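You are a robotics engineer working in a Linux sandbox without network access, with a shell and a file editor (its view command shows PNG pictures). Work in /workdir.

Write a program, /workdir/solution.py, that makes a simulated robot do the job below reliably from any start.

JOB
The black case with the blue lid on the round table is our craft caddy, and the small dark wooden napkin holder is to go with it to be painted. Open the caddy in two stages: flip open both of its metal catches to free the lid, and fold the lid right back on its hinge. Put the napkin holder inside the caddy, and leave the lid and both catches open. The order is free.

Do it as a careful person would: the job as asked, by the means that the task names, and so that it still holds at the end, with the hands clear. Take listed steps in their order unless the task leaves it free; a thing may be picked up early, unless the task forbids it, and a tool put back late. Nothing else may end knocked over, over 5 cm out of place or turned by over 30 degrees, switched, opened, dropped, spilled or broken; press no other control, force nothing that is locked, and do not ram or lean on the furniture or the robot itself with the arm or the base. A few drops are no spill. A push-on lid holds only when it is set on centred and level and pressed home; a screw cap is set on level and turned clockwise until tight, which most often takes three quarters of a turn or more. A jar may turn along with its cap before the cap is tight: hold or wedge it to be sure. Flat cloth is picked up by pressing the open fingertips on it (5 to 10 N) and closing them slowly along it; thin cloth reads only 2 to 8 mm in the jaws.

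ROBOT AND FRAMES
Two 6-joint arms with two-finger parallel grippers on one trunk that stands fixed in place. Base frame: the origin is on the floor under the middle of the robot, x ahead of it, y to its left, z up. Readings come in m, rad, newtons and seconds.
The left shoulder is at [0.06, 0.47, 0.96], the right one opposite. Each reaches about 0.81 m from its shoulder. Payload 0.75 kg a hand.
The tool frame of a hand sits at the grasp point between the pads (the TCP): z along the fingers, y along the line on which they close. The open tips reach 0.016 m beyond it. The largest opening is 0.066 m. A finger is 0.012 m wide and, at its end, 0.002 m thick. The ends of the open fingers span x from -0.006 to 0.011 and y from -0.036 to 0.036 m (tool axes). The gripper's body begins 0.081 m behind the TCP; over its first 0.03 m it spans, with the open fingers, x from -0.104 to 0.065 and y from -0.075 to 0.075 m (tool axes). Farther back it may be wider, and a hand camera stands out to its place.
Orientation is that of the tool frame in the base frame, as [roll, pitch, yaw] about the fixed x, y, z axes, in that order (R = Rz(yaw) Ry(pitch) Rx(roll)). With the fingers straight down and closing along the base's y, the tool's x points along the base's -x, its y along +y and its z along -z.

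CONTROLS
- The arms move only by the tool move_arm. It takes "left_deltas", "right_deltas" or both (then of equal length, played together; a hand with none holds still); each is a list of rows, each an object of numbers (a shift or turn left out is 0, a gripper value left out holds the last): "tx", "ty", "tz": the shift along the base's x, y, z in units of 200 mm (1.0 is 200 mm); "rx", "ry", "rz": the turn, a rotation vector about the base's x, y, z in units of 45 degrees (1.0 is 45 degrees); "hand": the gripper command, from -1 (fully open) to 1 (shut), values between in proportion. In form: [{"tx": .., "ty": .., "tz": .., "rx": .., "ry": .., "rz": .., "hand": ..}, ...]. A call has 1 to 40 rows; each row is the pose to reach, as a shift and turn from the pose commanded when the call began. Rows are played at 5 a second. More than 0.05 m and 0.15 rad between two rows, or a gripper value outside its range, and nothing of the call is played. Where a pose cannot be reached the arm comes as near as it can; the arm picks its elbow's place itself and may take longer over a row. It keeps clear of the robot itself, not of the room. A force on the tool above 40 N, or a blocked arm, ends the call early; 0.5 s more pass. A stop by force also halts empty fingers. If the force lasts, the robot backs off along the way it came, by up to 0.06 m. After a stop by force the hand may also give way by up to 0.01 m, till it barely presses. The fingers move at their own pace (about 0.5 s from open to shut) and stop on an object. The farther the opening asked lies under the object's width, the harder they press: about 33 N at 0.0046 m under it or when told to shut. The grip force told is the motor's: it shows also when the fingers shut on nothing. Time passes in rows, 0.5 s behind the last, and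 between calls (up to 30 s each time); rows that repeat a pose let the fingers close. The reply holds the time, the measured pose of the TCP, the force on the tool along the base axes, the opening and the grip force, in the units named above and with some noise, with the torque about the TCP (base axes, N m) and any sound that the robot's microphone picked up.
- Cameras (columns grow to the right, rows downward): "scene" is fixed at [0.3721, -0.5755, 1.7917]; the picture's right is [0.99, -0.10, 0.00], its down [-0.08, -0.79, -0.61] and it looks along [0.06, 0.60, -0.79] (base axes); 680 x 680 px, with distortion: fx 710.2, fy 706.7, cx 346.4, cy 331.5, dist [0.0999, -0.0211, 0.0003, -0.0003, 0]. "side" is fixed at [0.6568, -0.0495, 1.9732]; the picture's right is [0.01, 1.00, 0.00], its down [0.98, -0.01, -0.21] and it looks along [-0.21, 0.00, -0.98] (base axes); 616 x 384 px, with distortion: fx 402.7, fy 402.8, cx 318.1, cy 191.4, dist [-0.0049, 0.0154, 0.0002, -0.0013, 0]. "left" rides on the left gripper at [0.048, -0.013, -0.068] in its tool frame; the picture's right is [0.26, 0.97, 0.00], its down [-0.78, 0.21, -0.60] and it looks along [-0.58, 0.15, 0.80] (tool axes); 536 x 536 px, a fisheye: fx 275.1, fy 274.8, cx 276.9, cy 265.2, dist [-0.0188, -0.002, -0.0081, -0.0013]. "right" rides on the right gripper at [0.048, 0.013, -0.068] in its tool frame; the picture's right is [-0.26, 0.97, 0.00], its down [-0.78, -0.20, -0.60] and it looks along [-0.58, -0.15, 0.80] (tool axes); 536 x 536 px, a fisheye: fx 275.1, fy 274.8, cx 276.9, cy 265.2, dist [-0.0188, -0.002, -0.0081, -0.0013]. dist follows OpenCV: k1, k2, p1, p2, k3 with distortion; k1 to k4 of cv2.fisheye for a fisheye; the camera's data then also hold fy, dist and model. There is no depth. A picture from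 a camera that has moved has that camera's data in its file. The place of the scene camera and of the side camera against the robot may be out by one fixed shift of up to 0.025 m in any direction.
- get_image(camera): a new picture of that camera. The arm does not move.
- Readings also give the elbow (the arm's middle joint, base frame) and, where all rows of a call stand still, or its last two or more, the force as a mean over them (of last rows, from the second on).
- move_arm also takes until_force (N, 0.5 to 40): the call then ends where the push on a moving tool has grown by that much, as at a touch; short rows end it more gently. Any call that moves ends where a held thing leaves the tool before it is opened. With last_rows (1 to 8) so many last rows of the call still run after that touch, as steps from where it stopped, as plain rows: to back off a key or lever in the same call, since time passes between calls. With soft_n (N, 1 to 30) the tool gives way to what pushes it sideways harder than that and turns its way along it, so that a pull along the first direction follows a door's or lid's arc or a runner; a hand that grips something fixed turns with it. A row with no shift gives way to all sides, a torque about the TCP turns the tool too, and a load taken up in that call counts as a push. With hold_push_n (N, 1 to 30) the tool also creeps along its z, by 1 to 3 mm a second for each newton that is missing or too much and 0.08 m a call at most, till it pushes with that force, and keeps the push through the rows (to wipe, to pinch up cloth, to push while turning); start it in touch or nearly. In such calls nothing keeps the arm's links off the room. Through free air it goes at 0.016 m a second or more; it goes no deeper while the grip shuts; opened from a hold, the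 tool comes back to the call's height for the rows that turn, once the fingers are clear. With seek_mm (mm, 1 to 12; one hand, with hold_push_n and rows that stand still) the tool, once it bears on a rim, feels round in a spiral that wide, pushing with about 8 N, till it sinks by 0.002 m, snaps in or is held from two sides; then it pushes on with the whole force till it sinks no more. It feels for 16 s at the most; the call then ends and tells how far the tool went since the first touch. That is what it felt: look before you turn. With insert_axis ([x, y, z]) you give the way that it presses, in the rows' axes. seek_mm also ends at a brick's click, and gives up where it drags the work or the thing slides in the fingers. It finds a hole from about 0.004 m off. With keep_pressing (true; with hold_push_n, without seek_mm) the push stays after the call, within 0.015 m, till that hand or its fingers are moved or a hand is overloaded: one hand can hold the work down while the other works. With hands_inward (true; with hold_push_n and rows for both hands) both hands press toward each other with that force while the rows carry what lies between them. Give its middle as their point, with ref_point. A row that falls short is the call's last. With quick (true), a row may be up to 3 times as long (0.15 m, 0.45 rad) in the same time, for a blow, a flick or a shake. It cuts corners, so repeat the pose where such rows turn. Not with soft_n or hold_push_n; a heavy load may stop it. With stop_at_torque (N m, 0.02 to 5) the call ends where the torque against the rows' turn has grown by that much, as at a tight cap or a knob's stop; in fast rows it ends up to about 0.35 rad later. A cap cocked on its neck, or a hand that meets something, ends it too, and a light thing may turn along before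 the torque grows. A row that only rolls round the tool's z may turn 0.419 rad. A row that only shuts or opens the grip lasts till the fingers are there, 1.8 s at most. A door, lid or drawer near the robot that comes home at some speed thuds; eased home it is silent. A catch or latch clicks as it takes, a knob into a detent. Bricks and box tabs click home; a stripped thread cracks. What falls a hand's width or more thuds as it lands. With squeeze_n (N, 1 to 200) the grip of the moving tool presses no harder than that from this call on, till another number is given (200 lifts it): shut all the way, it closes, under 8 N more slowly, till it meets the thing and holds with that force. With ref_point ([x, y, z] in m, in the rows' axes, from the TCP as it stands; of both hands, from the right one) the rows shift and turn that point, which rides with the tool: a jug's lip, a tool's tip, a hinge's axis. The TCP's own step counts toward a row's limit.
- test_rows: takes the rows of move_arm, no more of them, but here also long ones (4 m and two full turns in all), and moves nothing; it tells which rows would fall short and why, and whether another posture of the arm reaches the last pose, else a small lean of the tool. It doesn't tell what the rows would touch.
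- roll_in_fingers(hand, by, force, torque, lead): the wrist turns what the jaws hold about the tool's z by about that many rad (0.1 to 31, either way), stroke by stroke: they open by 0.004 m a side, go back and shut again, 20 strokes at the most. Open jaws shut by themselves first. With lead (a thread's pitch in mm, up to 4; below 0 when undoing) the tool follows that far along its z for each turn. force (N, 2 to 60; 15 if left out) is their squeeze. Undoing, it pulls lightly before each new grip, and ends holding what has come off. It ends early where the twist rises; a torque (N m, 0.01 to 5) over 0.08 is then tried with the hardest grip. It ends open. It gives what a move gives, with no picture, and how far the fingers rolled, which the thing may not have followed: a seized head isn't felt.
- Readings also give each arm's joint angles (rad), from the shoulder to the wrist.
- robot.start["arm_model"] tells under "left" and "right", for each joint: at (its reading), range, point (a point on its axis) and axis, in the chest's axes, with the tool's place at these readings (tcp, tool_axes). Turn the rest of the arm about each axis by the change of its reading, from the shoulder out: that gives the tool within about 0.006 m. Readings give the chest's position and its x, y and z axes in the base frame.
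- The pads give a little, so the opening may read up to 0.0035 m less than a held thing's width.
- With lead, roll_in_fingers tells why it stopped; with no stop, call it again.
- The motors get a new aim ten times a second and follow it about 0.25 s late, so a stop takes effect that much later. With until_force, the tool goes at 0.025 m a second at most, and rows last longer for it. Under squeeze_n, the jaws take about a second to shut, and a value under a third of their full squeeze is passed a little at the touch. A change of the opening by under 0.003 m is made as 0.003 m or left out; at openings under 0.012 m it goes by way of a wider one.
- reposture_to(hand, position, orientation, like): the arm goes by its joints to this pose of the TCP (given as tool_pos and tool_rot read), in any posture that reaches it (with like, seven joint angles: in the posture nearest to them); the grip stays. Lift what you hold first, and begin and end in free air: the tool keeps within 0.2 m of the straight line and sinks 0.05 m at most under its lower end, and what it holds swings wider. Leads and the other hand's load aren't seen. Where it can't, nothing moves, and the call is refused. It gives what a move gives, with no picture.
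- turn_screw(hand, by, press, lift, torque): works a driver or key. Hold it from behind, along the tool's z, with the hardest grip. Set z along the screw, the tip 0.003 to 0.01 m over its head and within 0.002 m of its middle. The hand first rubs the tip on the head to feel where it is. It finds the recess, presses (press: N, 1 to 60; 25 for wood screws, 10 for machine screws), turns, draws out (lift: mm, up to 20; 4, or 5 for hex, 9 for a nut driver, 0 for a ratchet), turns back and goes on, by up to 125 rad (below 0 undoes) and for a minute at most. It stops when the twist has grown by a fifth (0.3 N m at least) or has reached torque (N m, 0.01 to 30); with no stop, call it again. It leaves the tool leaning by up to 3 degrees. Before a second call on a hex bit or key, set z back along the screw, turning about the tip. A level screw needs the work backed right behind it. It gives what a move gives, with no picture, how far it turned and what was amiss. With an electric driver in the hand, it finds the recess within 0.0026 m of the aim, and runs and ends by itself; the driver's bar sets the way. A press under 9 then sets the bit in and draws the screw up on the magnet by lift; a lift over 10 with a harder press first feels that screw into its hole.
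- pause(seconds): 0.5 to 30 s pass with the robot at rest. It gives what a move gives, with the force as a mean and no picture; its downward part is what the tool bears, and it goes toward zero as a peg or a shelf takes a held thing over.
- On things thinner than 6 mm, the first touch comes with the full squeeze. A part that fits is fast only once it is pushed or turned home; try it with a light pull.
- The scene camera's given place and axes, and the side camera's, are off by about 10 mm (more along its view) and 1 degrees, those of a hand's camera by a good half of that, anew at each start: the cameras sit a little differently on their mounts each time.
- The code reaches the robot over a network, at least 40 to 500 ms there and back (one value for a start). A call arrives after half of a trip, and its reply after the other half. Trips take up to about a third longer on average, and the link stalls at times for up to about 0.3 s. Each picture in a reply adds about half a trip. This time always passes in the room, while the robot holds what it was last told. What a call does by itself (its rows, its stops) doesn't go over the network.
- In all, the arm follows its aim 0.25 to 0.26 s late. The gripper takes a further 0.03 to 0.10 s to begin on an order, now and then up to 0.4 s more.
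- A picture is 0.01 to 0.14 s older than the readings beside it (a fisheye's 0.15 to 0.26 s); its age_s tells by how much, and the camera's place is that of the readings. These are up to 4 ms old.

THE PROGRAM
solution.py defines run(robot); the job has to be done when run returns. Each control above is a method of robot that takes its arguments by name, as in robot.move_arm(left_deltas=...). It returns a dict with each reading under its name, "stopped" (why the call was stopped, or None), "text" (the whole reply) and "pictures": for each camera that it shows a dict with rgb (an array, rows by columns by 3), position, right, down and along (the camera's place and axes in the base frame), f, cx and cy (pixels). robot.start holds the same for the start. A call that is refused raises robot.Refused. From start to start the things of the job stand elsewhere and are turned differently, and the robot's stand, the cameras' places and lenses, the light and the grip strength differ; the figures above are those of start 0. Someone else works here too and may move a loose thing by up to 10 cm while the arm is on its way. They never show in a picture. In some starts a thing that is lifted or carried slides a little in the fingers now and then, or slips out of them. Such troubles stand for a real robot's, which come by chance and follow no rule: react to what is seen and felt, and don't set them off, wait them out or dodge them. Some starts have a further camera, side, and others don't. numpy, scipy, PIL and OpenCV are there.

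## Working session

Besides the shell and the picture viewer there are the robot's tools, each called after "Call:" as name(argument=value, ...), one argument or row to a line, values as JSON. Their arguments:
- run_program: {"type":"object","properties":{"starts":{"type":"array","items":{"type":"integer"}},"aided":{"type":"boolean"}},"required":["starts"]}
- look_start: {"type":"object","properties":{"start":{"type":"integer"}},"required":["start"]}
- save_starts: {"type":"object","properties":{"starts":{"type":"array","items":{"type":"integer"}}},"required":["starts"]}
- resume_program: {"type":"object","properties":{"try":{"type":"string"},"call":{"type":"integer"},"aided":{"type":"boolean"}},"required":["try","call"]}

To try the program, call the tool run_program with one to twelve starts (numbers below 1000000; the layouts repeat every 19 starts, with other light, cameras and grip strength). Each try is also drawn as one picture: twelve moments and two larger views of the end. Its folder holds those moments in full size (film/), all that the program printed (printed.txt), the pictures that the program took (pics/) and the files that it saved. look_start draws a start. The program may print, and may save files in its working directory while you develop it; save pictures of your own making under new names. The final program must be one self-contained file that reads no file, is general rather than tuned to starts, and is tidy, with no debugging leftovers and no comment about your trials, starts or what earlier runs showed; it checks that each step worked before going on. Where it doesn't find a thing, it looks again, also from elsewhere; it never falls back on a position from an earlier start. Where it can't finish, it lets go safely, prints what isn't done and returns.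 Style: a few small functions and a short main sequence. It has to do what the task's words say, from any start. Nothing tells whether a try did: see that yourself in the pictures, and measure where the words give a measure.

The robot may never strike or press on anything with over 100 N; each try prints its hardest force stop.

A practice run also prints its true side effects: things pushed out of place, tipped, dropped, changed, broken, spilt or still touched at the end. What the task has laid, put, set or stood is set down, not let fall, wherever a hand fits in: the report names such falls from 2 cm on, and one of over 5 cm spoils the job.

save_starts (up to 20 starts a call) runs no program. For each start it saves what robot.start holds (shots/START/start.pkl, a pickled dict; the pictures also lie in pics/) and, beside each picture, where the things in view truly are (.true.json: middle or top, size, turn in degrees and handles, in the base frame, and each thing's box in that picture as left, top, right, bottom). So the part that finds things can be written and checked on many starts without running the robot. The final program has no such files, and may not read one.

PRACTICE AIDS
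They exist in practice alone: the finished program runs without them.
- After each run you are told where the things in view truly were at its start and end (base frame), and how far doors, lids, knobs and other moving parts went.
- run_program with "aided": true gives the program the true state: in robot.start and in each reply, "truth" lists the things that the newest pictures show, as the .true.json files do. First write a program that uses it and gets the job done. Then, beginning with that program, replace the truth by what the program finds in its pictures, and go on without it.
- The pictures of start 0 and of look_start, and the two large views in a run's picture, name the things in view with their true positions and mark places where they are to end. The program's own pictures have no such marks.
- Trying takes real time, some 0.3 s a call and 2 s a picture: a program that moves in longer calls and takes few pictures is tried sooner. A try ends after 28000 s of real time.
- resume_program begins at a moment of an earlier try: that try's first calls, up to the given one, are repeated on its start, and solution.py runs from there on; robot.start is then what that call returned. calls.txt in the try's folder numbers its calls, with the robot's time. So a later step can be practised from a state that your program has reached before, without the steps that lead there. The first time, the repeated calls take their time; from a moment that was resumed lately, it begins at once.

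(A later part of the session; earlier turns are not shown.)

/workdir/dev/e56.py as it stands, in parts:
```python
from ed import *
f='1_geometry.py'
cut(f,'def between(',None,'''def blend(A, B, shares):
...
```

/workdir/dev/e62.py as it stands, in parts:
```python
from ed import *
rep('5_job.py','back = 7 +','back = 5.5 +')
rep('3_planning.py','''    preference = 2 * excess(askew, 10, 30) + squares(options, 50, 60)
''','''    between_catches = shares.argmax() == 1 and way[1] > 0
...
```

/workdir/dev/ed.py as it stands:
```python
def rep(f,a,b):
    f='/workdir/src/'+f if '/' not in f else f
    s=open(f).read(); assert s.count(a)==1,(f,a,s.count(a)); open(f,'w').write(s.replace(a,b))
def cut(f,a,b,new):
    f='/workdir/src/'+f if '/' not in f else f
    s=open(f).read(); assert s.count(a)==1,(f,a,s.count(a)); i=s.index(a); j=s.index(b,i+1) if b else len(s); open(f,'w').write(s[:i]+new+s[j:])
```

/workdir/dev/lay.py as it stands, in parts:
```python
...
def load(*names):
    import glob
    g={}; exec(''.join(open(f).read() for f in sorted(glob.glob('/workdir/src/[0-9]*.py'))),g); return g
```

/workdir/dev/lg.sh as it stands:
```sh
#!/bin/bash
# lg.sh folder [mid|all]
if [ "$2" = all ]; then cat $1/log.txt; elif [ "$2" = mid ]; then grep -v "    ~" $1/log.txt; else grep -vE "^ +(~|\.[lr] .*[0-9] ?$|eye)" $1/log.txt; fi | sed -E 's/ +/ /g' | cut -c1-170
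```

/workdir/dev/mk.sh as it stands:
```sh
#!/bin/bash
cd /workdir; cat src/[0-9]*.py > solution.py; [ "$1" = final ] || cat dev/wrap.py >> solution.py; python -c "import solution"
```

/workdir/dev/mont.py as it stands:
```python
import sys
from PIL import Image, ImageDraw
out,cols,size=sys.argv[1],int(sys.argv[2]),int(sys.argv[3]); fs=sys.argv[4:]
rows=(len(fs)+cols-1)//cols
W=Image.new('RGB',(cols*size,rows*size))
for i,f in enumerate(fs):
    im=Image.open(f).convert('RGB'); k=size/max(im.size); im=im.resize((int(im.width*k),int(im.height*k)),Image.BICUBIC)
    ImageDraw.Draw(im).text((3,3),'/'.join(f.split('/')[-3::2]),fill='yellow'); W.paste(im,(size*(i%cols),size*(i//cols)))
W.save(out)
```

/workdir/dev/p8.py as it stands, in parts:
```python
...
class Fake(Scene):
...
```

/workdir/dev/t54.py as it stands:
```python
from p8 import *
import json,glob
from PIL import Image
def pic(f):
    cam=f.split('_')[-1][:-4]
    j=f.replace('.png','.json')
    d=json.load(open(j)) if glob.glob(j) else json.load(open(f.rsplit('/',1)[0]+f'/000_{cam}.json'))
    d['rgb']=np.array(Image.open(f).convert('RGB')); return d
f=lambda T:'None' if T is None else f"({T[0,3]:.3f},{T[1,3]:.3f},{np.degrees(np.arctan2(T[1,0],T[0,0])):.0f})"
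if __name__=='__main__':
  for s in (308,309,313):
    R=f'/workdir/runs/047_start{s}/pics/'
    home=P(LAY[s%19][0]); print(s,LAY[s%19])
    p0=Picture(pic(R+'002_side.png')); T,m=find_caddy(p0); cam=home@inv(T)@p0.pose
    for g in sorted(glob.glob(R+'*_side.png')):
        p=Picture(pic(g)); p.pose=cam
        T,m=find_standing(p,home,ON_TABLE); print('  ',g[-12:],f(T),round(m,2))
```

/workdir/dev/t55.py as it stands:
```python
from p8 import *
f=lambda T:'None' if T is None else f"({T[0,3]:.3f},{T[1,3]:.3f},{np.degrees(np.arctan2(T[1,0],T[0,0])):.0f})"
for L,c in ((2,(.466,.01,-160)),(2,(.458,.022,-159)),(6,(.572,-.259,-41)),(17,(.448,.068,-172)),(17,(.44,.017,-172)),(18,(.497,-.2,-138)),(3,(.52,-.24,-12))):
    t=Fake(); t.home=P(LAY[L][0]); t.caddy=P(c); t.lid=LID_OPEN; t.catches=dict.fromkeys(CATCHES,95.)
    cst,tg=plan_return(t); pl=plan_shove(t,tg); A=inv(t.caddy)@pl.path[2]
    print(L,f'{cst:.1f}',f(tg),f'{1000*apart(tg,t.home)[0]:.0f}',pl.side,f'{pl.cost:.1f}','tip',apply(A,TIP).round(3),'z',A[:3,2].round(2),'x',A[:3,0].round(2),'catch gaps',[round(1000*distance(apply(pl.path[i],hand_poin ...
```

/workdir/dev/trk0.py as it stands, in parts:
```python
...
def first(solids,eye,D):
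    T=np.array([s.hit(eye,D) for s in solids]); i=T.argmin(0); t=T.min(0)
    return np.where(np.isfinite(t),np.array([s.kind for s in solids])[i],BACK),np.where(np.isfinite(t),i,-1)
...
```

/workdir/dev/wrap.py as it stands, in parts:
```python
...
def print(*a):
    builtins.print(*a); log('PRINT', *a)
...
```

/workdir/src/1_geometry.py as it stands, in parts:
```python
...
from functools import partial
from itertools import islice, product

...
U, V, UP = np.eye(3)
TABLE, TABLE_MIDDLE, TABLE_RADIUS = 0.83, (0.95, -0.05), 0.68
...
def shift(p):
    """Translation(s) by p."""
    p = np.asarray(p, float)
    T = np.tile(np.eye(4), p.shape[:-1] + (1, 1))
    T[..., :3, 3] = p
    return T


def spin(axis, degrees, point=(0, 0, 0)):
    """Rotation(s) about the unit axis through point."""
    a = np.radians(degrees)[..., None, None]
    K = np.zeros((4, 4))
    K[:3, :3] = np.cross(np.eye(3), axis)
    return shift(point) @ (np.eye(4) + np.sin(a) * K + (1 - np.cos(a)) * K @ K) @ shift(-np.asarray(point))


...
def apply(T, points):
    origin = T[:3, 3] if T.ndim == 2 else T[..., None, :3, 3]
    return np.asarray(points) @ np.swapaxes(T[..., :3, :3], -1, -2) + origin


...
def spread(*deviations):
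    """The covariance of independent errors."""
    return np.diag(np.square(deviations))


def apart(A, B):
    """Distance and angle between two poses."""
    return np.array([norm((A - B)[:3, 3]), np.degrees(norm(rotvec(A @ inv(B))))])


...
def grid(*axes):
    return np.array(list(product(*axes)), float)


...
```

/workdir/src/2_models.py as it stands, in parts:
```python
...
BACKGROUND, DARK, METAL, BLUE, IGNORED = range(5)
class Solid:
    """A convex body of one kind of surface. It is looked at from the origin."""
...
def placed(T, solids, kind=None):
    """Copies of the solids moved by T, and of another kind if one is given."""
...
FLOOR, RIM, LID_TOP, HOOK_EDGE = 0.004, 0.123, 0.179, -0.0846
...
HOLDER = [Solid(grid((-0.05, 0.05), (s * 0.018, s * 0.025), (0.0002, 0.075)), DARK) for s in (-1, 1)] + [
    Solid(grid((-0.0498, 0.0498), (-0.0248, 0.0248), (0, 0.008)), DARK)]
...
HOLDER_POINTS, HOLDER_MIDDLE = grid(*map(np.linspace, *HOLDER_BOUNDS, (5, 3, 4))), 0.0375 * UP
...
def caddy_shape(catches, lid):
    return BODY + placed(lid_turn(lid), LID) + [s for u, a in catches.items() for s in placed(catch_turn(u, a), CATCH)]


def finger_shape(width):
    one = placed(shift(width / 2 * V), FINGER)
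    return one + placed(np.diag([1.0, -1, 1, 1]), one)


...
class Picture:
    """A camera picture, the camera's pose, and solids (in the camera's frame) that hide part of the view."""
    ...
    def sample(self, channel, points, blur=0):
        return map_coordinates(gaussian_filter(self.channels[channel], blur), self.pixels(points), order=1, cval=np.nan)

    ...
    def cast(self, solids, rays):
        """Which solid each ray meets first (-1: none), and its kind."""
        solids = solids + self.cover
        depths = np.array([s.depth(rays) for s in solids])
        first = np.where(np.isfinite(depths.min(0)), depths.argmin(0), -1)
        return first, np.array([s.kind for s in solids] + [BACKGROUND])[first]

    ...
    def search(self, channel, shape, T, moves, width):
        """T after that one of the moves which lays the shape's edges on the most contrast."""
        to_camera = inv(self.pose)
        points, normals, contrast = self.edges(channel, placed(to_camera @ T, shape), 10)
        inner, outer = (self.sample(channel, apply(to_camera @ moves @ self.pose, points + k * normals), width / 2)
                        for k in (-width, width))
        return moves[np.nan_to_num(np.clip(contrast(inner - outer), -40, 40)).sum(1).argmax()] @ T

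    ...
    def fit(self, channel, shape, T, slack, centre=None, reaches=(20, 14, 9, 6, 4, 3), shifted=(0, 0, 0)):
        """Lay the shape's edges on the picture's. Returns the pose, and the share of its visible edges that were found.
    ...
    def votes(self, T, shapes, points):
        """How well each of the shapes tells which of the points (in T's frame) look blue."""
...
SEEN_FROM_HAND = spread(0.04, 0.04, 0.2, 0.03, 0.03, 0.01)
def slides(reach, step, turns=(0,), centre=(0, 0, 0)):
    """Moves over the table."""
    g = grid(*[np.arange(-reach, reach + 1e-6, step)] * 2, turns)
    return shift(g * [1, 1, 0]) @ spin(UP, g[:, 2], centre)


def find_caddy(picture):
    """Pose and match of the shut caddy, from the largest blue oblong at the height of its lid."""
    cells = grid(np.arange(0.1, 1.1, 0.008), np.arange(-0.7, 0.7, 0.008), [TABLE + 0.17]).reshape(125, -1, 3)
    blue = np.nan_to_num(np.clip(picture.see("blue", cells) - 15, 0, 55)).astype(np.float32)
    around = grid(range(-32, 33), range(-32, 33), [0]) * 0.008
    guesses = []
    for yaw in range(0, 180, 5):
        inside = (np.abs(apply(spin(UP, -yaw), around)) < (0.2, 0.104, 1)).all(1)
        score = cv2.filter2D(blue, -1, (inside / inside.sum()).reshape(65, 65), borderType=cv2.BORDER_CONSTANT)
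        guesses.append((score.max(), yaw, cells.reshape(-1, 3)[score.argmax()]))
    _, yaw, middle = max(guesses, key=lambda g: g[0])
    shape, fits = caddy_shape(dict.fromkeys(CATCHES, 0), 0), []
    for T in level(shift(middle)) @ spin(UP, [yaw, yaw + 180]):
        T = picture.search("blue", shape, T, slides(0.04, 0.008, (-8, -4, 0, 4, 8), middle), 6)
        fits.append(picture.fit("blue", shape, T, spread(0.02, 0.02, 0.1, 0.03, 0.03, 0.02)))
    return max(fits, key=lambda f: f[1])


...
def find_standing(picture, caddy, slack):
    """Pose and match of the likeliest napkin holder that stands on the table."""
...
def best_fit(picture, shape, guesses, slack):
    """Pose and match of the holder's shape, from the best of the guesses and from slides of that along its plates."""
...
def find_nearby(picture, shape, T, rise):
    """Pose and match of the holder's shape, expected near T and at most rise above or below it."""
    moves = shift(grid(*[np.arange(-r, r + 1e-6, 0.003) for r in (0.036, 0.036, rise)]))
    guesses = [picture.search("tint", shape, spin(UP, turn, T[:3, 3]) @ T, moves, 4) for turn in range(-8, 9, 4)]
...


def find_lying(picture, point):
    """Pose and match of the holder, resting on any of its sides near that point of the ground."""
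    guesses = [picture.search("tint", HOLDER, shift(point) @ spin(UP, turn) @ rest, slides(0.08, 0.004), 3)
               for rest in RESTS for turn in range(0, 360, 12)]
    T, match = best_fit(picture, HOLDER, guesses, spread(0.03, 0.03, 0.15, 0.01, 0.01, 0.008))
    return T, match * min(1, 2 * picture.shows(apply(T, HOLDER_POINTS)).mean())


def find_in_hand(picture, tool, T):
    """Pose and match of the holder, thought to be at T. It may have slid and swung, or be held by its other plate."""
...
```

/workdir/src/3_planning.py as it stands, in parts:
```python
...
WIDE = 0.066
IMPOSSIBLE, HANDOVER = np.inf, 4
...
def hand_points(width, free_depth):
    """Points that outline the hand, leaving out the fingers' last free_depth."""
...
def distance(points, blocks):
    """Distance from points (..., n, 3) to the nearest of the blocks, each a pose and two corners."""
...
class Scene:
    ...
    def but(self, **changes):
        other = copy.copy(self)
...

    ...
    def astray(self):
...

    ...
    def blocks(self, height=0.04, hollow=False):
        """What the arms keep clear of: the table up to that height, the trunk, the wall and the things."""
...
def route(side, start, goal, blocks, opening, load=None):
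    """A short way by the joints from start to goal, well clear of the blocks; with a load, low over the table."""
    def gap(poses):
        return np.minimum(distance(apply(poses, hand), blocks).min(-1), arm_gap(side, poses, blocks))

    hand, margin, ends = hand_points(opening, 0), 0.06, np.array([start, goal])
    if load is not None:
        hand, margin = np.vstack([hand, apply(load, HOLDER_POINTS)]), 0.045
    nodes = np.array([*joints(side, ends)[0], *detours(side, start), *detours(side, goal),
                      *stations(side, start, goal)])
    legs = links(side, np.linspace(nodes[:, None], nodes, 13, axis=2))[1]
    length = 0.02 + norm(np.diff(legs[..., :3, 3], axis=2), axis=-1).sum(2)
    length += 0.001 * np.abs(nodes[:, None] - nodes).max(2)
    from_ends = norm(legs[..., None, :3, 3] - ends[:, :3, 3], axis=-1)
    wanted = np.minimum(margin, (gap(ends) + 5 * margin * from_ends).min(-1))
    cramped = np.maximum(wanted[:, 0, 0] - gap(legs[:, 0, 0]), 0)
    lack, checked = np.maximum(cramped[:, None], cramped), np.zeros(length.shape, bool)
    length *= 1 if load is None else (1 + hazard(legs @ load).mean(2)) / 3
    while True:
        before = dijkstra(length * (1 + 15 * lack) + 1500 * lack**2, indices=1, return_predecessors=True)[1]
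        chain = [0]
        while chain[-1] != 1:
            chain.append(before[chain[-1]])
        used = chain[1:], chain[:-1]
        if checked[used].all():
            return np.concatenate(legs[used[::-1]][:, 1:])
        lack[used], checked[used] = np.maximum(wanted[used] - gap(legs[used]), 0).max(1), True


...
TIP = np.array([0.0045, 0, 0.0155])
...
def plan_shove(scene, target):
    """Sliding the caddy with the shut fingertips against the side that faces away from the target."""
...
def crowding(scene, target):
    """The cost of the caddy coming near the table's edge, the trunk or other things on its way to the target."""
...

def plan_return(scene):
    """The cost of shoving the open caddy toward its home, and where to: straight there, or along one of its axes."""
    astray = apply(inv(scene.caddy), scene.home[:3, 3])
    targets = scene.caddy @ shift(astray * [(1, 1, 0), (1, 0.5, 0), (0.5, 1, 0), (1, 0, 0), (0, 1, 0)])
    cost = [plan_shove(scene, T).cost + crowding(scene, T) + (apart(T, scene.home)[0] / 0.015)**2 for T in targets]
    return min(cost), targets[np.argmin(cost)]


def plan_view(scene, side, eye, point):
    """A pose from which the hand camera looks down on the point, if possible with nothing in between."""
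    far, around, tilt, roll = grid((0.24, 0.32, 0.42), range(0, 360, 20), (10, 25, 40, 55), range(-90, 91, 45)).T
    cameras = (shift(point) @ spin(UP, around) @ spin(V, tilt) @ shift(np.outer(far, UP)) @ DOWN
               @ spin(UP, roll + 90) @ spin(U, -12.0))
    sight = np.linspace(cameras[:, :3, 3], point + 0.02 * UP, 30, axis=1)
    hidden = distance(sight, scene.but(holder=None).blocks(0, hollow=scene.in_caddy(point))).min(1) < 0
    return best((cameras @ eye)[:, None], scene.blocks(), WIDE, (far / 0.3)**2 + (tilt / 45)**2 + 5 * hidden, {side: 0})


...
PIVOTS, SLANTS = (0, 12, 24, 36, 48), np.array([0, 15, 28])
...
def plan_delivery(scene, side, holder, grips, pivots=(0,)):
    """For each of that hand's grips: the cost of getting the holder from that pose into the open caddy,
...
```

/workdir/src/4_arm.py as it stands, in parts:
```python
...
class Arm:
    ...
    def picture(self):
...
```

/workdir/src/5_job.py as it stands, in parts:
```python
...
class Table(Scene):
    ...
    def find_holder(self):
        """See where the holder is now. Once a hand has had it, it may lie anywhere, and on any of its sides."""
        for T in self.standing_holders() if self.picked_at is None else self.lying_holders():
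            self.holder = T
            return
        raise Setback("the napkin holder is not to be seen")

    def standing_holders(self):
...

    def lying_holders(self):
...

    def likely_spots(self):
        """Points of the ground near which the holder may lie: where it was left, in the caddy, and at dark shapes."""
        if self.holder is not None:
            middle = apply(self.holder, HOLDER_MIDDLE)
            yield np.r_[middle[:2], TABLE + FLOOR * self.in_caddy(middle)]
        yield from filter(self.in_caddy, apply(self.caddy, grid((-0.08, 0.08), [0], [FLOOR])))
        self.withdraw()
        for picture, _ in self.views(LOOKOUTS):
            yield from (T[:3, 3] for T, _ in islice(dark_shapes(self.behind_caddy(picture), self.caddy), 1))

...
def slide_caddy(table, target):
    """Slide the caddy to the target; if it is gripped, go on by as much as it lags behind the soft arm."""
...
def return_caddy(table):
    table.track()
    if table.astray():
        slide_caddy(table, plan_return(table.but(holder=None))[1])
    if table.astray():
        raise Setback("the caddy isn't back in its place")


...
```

```bash
cd /workdir/dev && sed -n '/def likeliest/,/^$/p' ../src_044/2_models.py; cat > t57.py <<'EOF'
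from t54 import *
import pickle
R='/workdir/runs/049_start329/'
d,arms=pickle.load(open(R+'state036.pkl','rb'))
u=.112
for n in (42,52):
    p=Picture(pic(R+f'pics/{n:03d}_right.png')); p.cover=placed(arms['right']['eye'],finger_shape(WIDE),IGNORED)
    sh=caddy_shape({-u:0,u:0},0); C=d['caddy']
    T=p.search('blue',sh,C,slides(.05,.008),8); T,m=p.fit('blue',sh,T,spread(*[.08]*3,*[.02]*3)); T,m=p.fit('blue',sh,T,spread(*[.08]*3,*[.02]*3)); print(m)
    shapes=[caddy_shape({-u:0,u:a},0) for a in (22,12,6,0)]
    points = grid(u + np.linspace(-0.012, 0.012, 7), np.linspace(-0.135, -0.078, 39), (0.15, 0.165, 0.183))
    print(p.votes(T,shapes,points))
    A=inv(p.pose)@T; rays=apply(A,points)
    print([(p.cast(placed(A,s),rays)[1]==BLUE).sum() for s in shapes], 'camera at',inv(A)[:3,3].round(3))
EOF
./py t57.py
```

```text
    def likeliest(self, T, shapes, points):
        """Index of the shape that best tells which of the points (in T's frame) look blue."""
        T = inv(self.pose) @ T
        rays = apply(T, points)
        blue = self.sample("blue", rays)
        kinds = np.array([self.cast(placed(T, shape), rays)[1] for shape in shapes])
        vote = np.nan_to_num(np.clip(blue / np.nanpercentile(np.r_[blue, [60]], 90) - 0.45, -0.3, 0.3))
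        return ((kinds == BLUE) @ vote).argmax()

0.9194915254237288
[-56.4 -56.4 -18.6  19.2]
[np.int64(350), np.int64(350), np.int64(224), np.int64(98)] camera at [ 0.083 -0.089  0.349]
0.8826979472140762
[111.03525334  42.           8.4         -8.4       ]
[np.int64(427), np.int64(196), np.int64(84), np.int64(28)] camera at [ 0.117 -0.178  0.349]
```

```bash
cd /workdir/dev && cat > e63.py <<'EOF'
from ed import *
rep('2_models.py','''        blue = self.sample("blue", rays)
        kinds''','''        blue = self.sample("blue", rays)
        blue /= max(np.percentile(np.nan_to_num(blue), 90), 50)
        kinds''')
rep('2_models.py','''        vote = np.nan_to_num(np.clip(blue / np.nanpercentile(np.r_[blue, [60]], 90) - 0.45, -0.3, 0.3))
        return (kinds == BLUE) @ vote
''','''        return (kinds == BLUE) @ np.nan_to_num(np.clip(blue - 0.45, -0.3, 0.3))
''')
EOF
./py e63.py; cat > t58.py <<'EOF'
from t54 import *
import pickle
def one(fn):
    lens,pose_,cover,shape,T,a,truth=pickle.load(open(fn,'rb'))
    if a[0]!=0.015: return
    p=Picture(lens); p.pose=pose_; p.cover=[Solid(*c) for c in cover]
    ref,m0=find_nearby(p,HOLDER,T,0.015)
    e=lambda A:'none' if A is None else f"{1000*norm(apply(A,HOLDER_MIDDLE)-apply(ref,HOLDER_MIDDLE)):.0f}mm/{np.degrees(np.arccos(min(1,abs(A[:3,0]@ref[:3,0])))):.0f}/{np.degrees(np.arccos(min(1,A[:3,2]@ref[:3,2]))):.0f}"
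    A,m1=find_standing(p,shift([5,5,0]),SEEN_FROM_HAND)
    r=np.random.default_rng(0); B,m2=find_lying(p,np.r_[T[:2,3]+r.uniform(-.04,.04,2),TABLE])
    print(fn.split('/')[-2],f'{m0:.2f} | {m1:.2f} {e(A)} | {m2:.2f} {e(B)}',flush=True)
fs=[sorted(glob.glob(d+'/near*.pkl'))[0] for d in sorted(glob.glob('/workdir/runs/04[3689]_*')) if glob.glob(d+'/near*.pkl')]
Pool(2).map(one,fs,1)
EOF
time ./py t58.py
```

```text
043_start100 0.77 | 0.82 0mm/0/0 | 0.77 0mm/0/0
043_start109 0.85 | 0.92 1mm/0/1 | 0.82 0mm/0/1
043_start203 0.77 | 0.91 0mm/0/0 | 0.77 0mm/0/0
043_start113 0.95 | 0.92 0mm/0/0 | 0.79 24mm/1/179
043_start268 0.81 | 0.00 none | 0.81 0mm/0/0
043_start212 0.94 | 0.92 0mm/0/1 | 0.94 0mm/0/0
043_start278 0.85 | 0.91 0mm/0/0 | 0.86 0mm/0/0
046_start113 0.86 | 0.92 0mm/0/0 | 0.86 0mm/0/0
046_start17 0.73 | 0.00 none | 0.74 0mm/0/0
046_start2 0.79 | 0.00 none | 0.79 0mm/0/0
046_start3 0.81 | 0.87 0mm/0/0 | 0.81 0mm/0/0
046_start5 0.82 | 0.88 0mm/0/0 | 0.82 0mm/0/0
046_start6 0.93 | 0.91 0mm/0/0 | 0.92 0mm/0/0
046_start8 0.80 | 0.88 0mm/0/0 | 0.80 0mm/0/0
046_start93 0.78 | 0.83 0mm/0/0 | 0.78 0mm/0/0
048_start306 0.80 | 0.56 1mm/0/0 | 0.80 0mm/0/0
048_start308 0.81 | 0.91 0mm/0/0 | 0.81 0mm/0/0
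048_start309 0.90 | 0.00 none | 0.90 0mm/0/0
048_start313 0.92 | 0.93 0mm/0/0 | 0.92 0mm/0/0
049_start316 0.82 | 0.92 0mm/0/0 | 0.82 0mm/0/0
049_start318 0.78 | 0.88 0mm/0/0 | 0.78 0mm/0/0
049_start319 0.81 | 0.91 0mm/0/0 | 0.81 0mm/0/0
049_start320 0.88 | 0.88 0mm/0/0 | 0.88 0mm/0/0
049_start321 0.81 | 0.88 0mm/0/0 | 0.81 0mm/0/0
049_start322 0.85 | 0.81 0mm/0/0 | 0.61 17mm/89/91
049_start325 0.91 | 0.91 1mm/0/2 | 0.91 0mm/0/0
049_start340 0.87 | 0.89 0mm/0/0 | 0.87 0mm/0/0
049_start341 0.90 | 0.89 0mm/0/0 | 0.70 17mm/89/89
049_start348 0.93 | 0.91 0mm/0/0 | 0.93 0mm/0/0
real	3m18.380s
user	6m7.850s
sys	0m3.120s
```

```bash
cd /workdir/dev && cat > e64.py <<'EOF'
from ed import *
rep('2_models.py','''    guesses = [picture.search("tint", HOLDER, shift(point) @ spin(UP, turn) @ rest, slides(0.08, 0.004), 3)
               for rest in RESTS for turn in range(0, 360, 12)]
    T, match = best_fit(picture, HOLDER, guesses, spread(0.03, 0.03, 0.15, 0.01, 0.01, 0.008))
''','''    guesses = []
    for moves, turns in (slides(0.08, 0.004), range(0, 360, 12)), (slides(0.024, 0.003), range(6, 360, 12)):
        guesses += [picture.search("tint", HOLDER, shift(point) @ spin(UP, turn) @ rest, moves, 3)
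                    for rest in RESTS for turn in turns]
        T, match = best_fit(picture, HOLDER, guesses, spread(0.03, 0.03, 0.15, 0.01, 0.01, 0.008))
        guesses, point = [T], [*apply(T, HOLDER_MIDDLE)[:2], point[2]]
''')
rep('5_job.py','''        for T in self.standing_holders() if self.picked_at is None else self.lying_holders():
''','''        for T in chain(self.standing_holders() if self.picked_at is None else (), self.lying_holders()):
''')
rep('5_job.py','''        yield from filter(self.in_caddy, apply(self.caddy, grid((-0.08, 0.08), [0], [FLOOR])))
''','''        if self.picked_at is not None:
            yield from filter(self.in_caddy, apply(self.caddy, grid((-0.08, 0.08), [0], [FLOOR])))
''')
rep('1_geometry.py','from itertools import islice','from itertools import chain, islice')
rep('3_planning.py','''        chain = [0]
        while chain[-1] != 1:
            chain.append(before[chain[-1]])
        used = chain[1:], chain[:-1]
''','''        stops = [0]
        while stops[-1] != 1:
            stops.append(before[stops[-1]])
        used = stops[1:], stops[:-1]
''')
EOF
./py e64.py; sed -i "s/04\[3689\]_\*/04[39]_*/" t58.py; time ./py t58.py | grep -v "0mm/0/[01]$"; ./lg.sh /workdir/runs/049_start322 mid | awk '/== set_down/,/END/' 
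```

```text
== set_down #123 0.834 0.013
 .r #124 n8 tip[-25 -9 106] F[4 1 5] w6.4 d0.429 
 .r #125 n8 tip[-24 -9 71] F[5 2 6] w6.4 d0.422 
 .r #126 n2 tip[-24 -9 69] F[3 1 6] w6.4 d0.421 
 .r #127 n2 tip[-25 -8 67] F[4 1 6] w6.4 d0.421 
 pressed 5 above -2.0 tip[-25 -8 67] F[4 1 6];
 held #128 m0.55 tilt 1 tip [-48 22 66] was [-48 22 65] turn 0 [ 555 -147 868] 
 .r #129 n2 tip[-25 -8 67] F[-1 0 3] w6.4 d0.421 
 .r #130 n4 tip[-24 -8 67] F[-2 -2 0] w26.3 d0.420 
 .r #131 n10 tip[-20 -10 217] F[ -3 0 -10] w26.3 d0.474 
 .r #132 n5 tip[-22 -10 207] F[-4 -3 2] w26.3 d0.474 
 .r #133 n22 tip[-47 -9 150] F[-7 -4 0] w66.1 d0.499 
 fallen #134 m0.69 at [ 555 -147 834] [ 549 -156 884] [-1. -0. 0.] 
 track m0.74 (0.499,-0.199,-137) away 149 
 track m0.74 (0.499,-0.199,-137) away 150 
== slide_caddy #136
 plan the caddy right cost 0.5 z [-0.84 -0.48 -0.26] d0.352
 .r #137 n37 tip[250 27 154] F[-11 3 2] w66.1 d0.262 
 register r #139 m0.71 new[2 9 1][ 0.2 -0.4 0. ] z[ 0.2 0.3 -0.1 0.6 0.2 -0.7]
 .r #140 n4 tip[216 18 87] F[ 2 -3 5] w0.0 d0.254 
 .r #141 n2 tip[217 11 86] F[ 8 -5 -4] w0.0 d0.249 
 .r #142 n5 tip[199 -2 81] F[ 2 -8 6] w0.0 d0.245 
 .r #143 n20 tip[48 -5 83] F[-17 -5 5] w0.0 d0.346 
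 .r #145 n5 tip[223 9 171] F[ -2 1 -10] w0.0 d0.349 
 track m0.79 (0.620,-0.107,-145) away 14 
 .r #147 n5 tip[244 28 198] F[ 2 1 -7] w0.0 d0.351 
 .r #148 n21 tip[487 100 455] F[ 1 2 -12] w65.8 d0.516 
END cpu 102s
real	2m16.823s
user	4m16.185s
sys	0m1.547s
```

```bash
cd /workdir/dev && ./lg.sh /workdir/runs/049_start322 mid | awk '/== pick_holder/,/== set_down/'; R=/workdir/runs/049_start322; ls $R | grep -E "ov1[0-3]" | tr '\n' ' '; ./py mont.py /tmp/m1.png 4 400 $(ls $R/ov1[0-3]*_{held,near,fall}.jpg | sort | tail -8)
```

```text
== pick_holder #90
 pick 8.9 left -45
 .l #91 n25 tip[-379 -432 128] F[4 1 7] w66.1 d0.448 
 eye left [-0.6 -4.8 -4. ] m0.78
 nearby #92 m0.85 [-11.9 -1.7 4.3] [-0.9 1.8 0.4] 
 .l #93 n5 tip[-370 -420 81] F[4 0 7] w40.0 d0.399 
 .l #94 n2 tip[-371 -420 81] F[12 0 -2] w40.0 d0.398 
 .l #95 n4 tip[-355 -394 53] F[-11 1 4] w40.0 d0.397 
 .l #96 n4 tip[-351 -384 41] F[-14 2 4] w22.1 d0.399 
 .l #97 n3 tip[-352 -384 42] F[-14 1 2] w6.4 d0.400 
 lift 0.0 [ 0. 0. 30.]
 .l #98 n5 tip[-350 -383 69] F[ -2 0 -10] w6.4 d0.405 
 held #99 m0.78 tilt 1 tip [ 13 -22 37] was [ 20 -21 38] turn 1 [475 302 899] 
== hand_over #99
 .l #100 n25 tip[ -98 -278 113] F[-6 6 9] w6.4 d0.415 
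 .l #101 n2 tip[ -93 -279 112] F[ 3 -1 15] w6.4 d0.414 
 .l #102 n2 tip[ -93 -279 112] F[ 8 -8 22] w6.4 d0.415 
 .l #103 n2 tip[ -88 -290 89] F[ 2 -3 17] w6.4 d0.409 
 .l #104 n2 tip[ -94 -291 90] F[ 2 -2 -9] w6.4 d0.409 
 held #105 m0.40 tilt 54 tip [12 21 -3] was [ 13 -22 37] turn 55 [391 102 953] 
 .r #106 n25 tip[ 9 -239 171] F[4 2 6] w65.8 d0.442 
 nearby #107 m0.64 [ 33.2 8.3 -25.8] [ 0.6 0.7 -0.9] 
 held #108 m0.31 tilt 1 tip [ 12 -23 11] was [ 13 -22 37] turn 1 [346 65 946] 
 .r #109 n5 tip[ -32 -298 108] F[-10 -16 1] w39.8 d0.463 
 .r #110 n2 tip[ -32 -298 109] F[12 17 -3] w39.8 d0.462 
 .r #111 n2 tip[ -26 -297 107] F[10 17 -3] w39.8 d0.457 
 .r #112 n4 tip[ -49 -318 77] F[ -8 -16 2] w39.8 d0.476 
 .r #113 n4 tip[ -55 -327 65] F[ -9 -17 3] w21.6 d0.482 
 .r #114 n3 tip[ -56 -327 64] F[ -7 -11 3] w6.4 d0.482 
 .l #115 n3 tip[ -95 -289 93] F[ 8 -6 -5] w26.3 d0.409 
 .l #116 n6 tip[-132 -334 146] F[11 -8 -4] w26.3 d0.397 
 held #117 m0.62 tilt 1 tip [-47 22 66] was [-20 22 38] turn 0 [339 125 866] 
 plan the inside of the caddy right cost 0.1 z [-0.68 -0.18 -0.71] d0.477
 .l #118 n9 tip[-213 -387 258] F[ 0 -2 -10] w26.3 d0.441 
 .l #119 n17 tip[-297 -638 455] F[ 1 -3 -12] w66.1 d0.519 
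 .r #120 n37 tip[-24 -8 219] F[19 9 3] w6.4 d0.478 
 held #122 m0.61 tilt 1 tip [-48 22 65] was [-47 22 66] turn 1 [ 555 -149 1020] 
== set_down #123 0.834 0.013
ov105_held.jpg ov107_near.jpg ov108_held.jpg ov117_held.jpg ov122_held.jpg ov128_held.jpg ov134_fall.jpg ov139_reg.jpg 
```

View /tmp/m1.png

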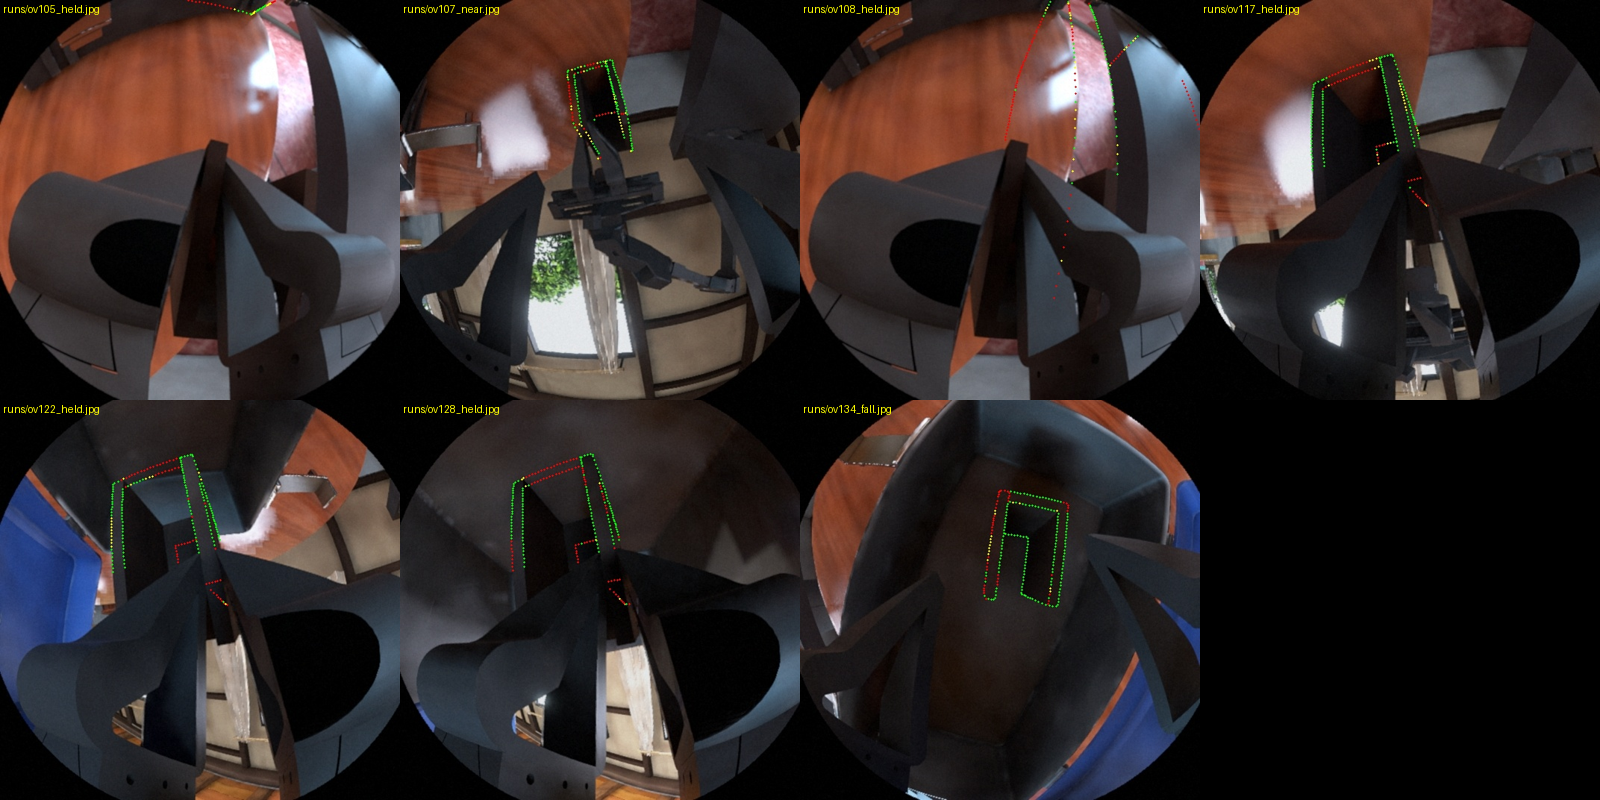

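```bash
cd /workdir/dev && ./lg.sh /workdir/runs/049_start322 all | awk '/== hand_over/,/held #105/' | cut -c1-90; cat > t59.py <<'EOF'
from t54 import *
import pickle
R='/workdir/runs/049_start322/'
print(sorted(glob.glob(R+'state*'))[-3:])
d,arms=pickle.load(open(R+'state098.pkl','rb'))
t=Fake(); vars(t).update(d); a=arms['left']
lens,pose_,cover,tool,T,_=pickle.load(open(R+'held099.pkl','rb'))
p=Picture(lens); p.pose=pose_; p.cover=[Solid(*c) for c in cover]
T,m=find_in_hand(p,tool,T); load=inv(tool)@T
[(cost,grip,stand)]=plan_delivery(t,'left',T,inv(load)[None],PIVOTS)
C=inv(t.caddy); print('caddy',f(t.caddy),cost,f(stand),stand[2,3],(1000*apply(C@stand,[[-.05,0,0],[.05,0,0]])).round())
way=route('left',tool,stand@inv(load),t.blocks(0),0,load)
for W in way[::2]:
    print((1000*apply(C@W,TIP)).round(), (1000*apply(W,TIP)).round(), round(1000*distance(apply(W@load,HOLDER_POINTS),t.blocks(-1)).min()), round(1000*distance(apply(W,hand_points(0,0)),t.blocks(-1)).min()))
EOF
./py t59.py; grep -n "" /workdir/runs/049_start322/calls.txt | sed -n 98,108p; ls /workdir/runs/049_start322/film
```

```text
== hand_over #99
 ~route l legs 2 gap min 37 ends 37 57
 .l #100 n25 tip[ -98 -278 113] F[-6 6 9] w6.4 d0.415 
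 ~err [ 9 -3 16] [-0. -0. 0.1 -0.2 -0.1 0.3] [-0. 0. 0.1 0.2 -0.2 0.1]
 .l #101 n2 tip[ -93 -279 112] F[ 3 -1 15] w6.4 d0.414 
 ~err [ 5 -5 15] [ 0.2 -0.4 -0.3 -0.5 -0.3 0.2] [-0.2 -0.3 0.5 0.5 -0. 0.2]
 .l #102 n2 tip[ -93 -279 112] F[ 8 -8 22] w6.4 d0.415 
 ~err [ 4 -5 15] [ 0.1 -0.7 -0.7 -0.8 -0.3 0. ] [-0.2 -0.7 0.1 0.2 -0. 0.1]
 .l #103 n2 tip[ -88 -290 89] F[ 2 -3 17] w6.4 d0.409 
 ~err [-6 0 -8] [ 0.1 -1. -1.2 -1.1 -0.3 -0.1] [-0.2 -1. -0.3 -0.1 0. 0. ]
 .l #104 n2 tip[ -94 -291 90] F[ 2 -2 -9] w6.4 d0.409 
 ~err [-2 4 -7] [-0. -0.8 -1. -1. -0.1 0.1] [-0.1 -0.7 -0.2 0. -0.1 0.2]
 held #105 m0.40 tilt 54 tip [12 21 -3] was [ 13 -22 37] turn 55 [391 102 953] 
['/workdir/runs/049_start322/state088.pkl', '/workdir/runs/049_start322/state098.pkl', '/workdir/runs/049_start322/state134.pkl']
caddy (0.499,-0.199,-137) 9.698379469756052 (0.350,0.060,90) 0.8899999999999999 [[ -34. -255.   60.]
 [-102. -328.   60.]]
[-340. -377.   75.] [490. 309. 905.] 201 131
[-320. -366.   87.] [482. 287. 917.] 180 152
[-299. -357.   99.] [474. 266. 929.] 161 173
[-278. -349.  112.] [463. 245. 942.] 143 193
[-255. -342.  124.] [452. 225. 954.] 126 186
[-233. -337.  137.] [439. 206. 967.] 108 169
[-212. -329.  139.] [429. 185. 969.] 90 151
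[-192. -318.  132.] [422. 164. 962.] 72 131
[-171. -309.  125.] [413. 143. 955.] 60 114
[-149. -301.  117.] [403. 122. 947.] 53 100
[-127. -294.  109.] [391. 102. 939.] 46 93
[-105. -288.  101.] [378.  83. 931.] 50 88
98:98 205.9 s move_arm
99:99 206.0 s get_image
100:100 216.3 s move_arm
101:101 217.3 s move_arm
102:102 218.2 s move_arm
103:103 219.2 s move_arm
104:104 220.2 s move_arm
105:105 220.3 s get_image
106:106 229.6 s move_arm
107:107 229.6 s get_image
108:108 232.0 s get_image
00_0s.png
01_16s.png
02_48s.png
03_66s.png
04_79s.png
05_107s.png
06_126s.png
07_185s.png
08_199s.png
09_256s.png
10_317s.png
11_325s.png
```

```bash
cd /workdir/dev && for s in 348 321 340; do echo "-- $s"; ./lg.sh /workdir/runs/049_start$s | grep -E "plan the (caddy|lid)|PRINT|track" | awk '/track/{k=$3; if(k==p) next; p=k} {print}' | cut -c1-70 | awk '/track/{l=$0;next}{if(l)print l; l=""; print}END{print l}'; done
```

```text
-- 348
 track m0.75 (0.644,-0.200,-40) away 0 
 plan the caddy right cost 2.1 z [ 0. 1. -0.07] d0.384
 track m0.78 (0.597,-0.243,-42) away 64 
 plan the caddy right cost 2.3 z [ 0.53 0.34 -0.77] d0.559
 track m0.76 (0.623,-0.222,-40) away 30 
 plan the lid right cost 1.8 z [ 0.17 0.98 -0.14] d0.554
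 track m0.70 (0.625,-0.221,-40) away 29 
-- 321
 track m0.92 (0.580,0.008,-172) away 0 
 plan the caddy right cost 4.0 z [-0.64 -0.21 -0.74] d0.587
 track m0.51 (0.443,0.052,-174) away 144 
 plan the lid right cost 3.4 z [-0.64 -0.16 -0.75] d0.565
 track m0.64 (0.442,0.048,-173) away 144 
 plan the caddy left cost 1.5 z [-0.7 0.1 -0.71] d0.474
 track m0.58 (0.566,0.034,174) away 30 
PRINT Setback: the caddy didn't come along.

-- 340
 track m0.76 (0.582,0.006,-173) away 0 
 plan the caddy right cost 4.1 z [-0.64 -0.21 -0.74] d0.588
 track m0.76 (0.442,0.056,-172) away 148 
 plan the lid left cost 1.7 z [-0.17 0.98 -0.14] d0.515
 track m0.68 (0.442,0.057,-172) away 148 
 plan the caddy left cost 0.8 z [-0.71 0. -0.71] d0.498
 track m0.69 (0.571,0.061,176) away 56 
PRINT Setback: the caddy isn't back in its place.
 plan the caddy left cost 8.4 z [ 0. 0.97 -0.26] d0.553
 track m0.60 (0.568,0.012,176) away 15 
```

```bash
cd /workdir/dev && cat > e65.py <<'EOF'
from ed import *
cut('3_planning.py','def plan_return(scene):','def plan_view(','''def plan_return(scene):
    """The cost of shoving the open caddy home, straight or along one of its axes at a time; and where to first."""
    def leg(start, target):
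        there = scene.but(caddy=start)
        return plan_shove(there, target).cost + crowding(there, target)

    def by_way_of(T):
        cost, rest = leg(scene.caddy, T), (apart(T, scene.home)[0] / 0.012)**2
        return cost + (min(rest, 1 + leg(T, targets[0])) if rest > 1 and cost < IMPOSSIBLE else rest)

    targets = scene.caddy @ shift(apply(inv(scene.caddy), scene.home[:3, 3]) * [U + V, U + V / 2, U / 2 + V, U, V])
    return min(((by_way_of(T), T) for T in targets), key=lambda p: p[0])


''')
rep('5_job.py','''    if table.astray():
        slide_caddy(table, plan_return(table.but(holder=None))[1])
''','''    for _ in range(2):
        if table.astray():
            slide_caddy(table, plan_return(table.but(holder=None))[1])
''')
EOF
./py e65.py; grep -n "def plan_view" ../src/3_planning.py; sed -i 's/(3,(.52,-.24,-12))/(3,(.52,-.24,-12)),(17,(.449,.066,-172)),(17,(.458,0,-172)),(17,(.578,.072,176))/' t55.py; time ./py t55.py
```

```text
414:def plan_view(scene, side, eye, point):
2 4.8 (0.486,0.017,-160) 29 right 0.6 tip [ 0.197 -0.     0.08 ] z [-0.71  0.   -0.71] x [ 0.71 -0.   -0.71] catch gaps [139, 132, 116, 116, 124]
2 4.9 (0.480,0.031,-159) 43 right 0.6 tip [ 0.197 -0.     0.08 ] z [-0.71  0.   -0.71] x [ 0.71 -0.   -0.71] catch gaps [139, 132, 116, 116, 124]
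6 3.4 (0.649,-0.195,-41) 0 right 3.4 tip [-0.016 -0.101  0.08 ] z [-0.09  0.86 -0.5 ] x [ 0.05 -0.5  -0.87] catch gaps [60, 28, 24, 24, 60]
17 4.6 (0.579,0.086,-172) 70 left 0.6 tip [ 0.197 -0.     0.08 ] z [-0.71  0.   -0.71] x [ 0.71 -0.   -0.71] catch gaps [139, 132, 116, 116, 124]
17 0.6 (0.589,0.017,-172) 0 left 0.6 tip [ 0.197 -0.028  0.08 ] z [-0.7   0.1  -0.71] x [-0.14 -0.99 -0.  ] catch gaps [135, 108, 93, 93, 124]
18 0.6 (0.610,-0.101,-138) 2 right 0.6 tip [ 0.197 -0.003  0.08 ] z [-0.84 -0.47 -0.26] x [ 0.49 -0.87 -0.  ] catch gaps [178, 141, 119, 119, 157]
3 4.4 (0.545,-0.124,-12) 94 right 3.2 tip [-0.    -0.101  0.08 ] z [ 0.    0.97 -0.26] x [-0.   -0.26 -0.97] catch gaps [49, 33, 32, 32, 47]
17 4.6 (0.580,0.084,-172) 68 left 0.6 tip [ 0.197 -0.     0.08 ] z [-0.71  0.   -0.71] x [ 0.71 -0.   -0.71] catch gaps [139, 132, 116, 116, 124]
17 0.6 (0.589,0.017,-172) 0 right 0.6 tip [ 0.197 -0.002  0.08 ] z [-0.71  0.01 -0.71] x [ 0.71 -0.01 -0.71] catch gaps [138, 130, 114, 114, 122]
17 4.9 (0.574,0.018,176) 15 left 3.7 tip [-0.    -0.101  0.08 ] z [ 0.    0.97 -0.26] x [-0.   -0.26 -0.97] catch gaps [49, 33, 32, 32, 47]
real	0m1.417s
user	0m1.300s
sys	0m0.116s
```

```bash
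cd /workdir && dev/mk.sh && echo built
```

```text
built
```

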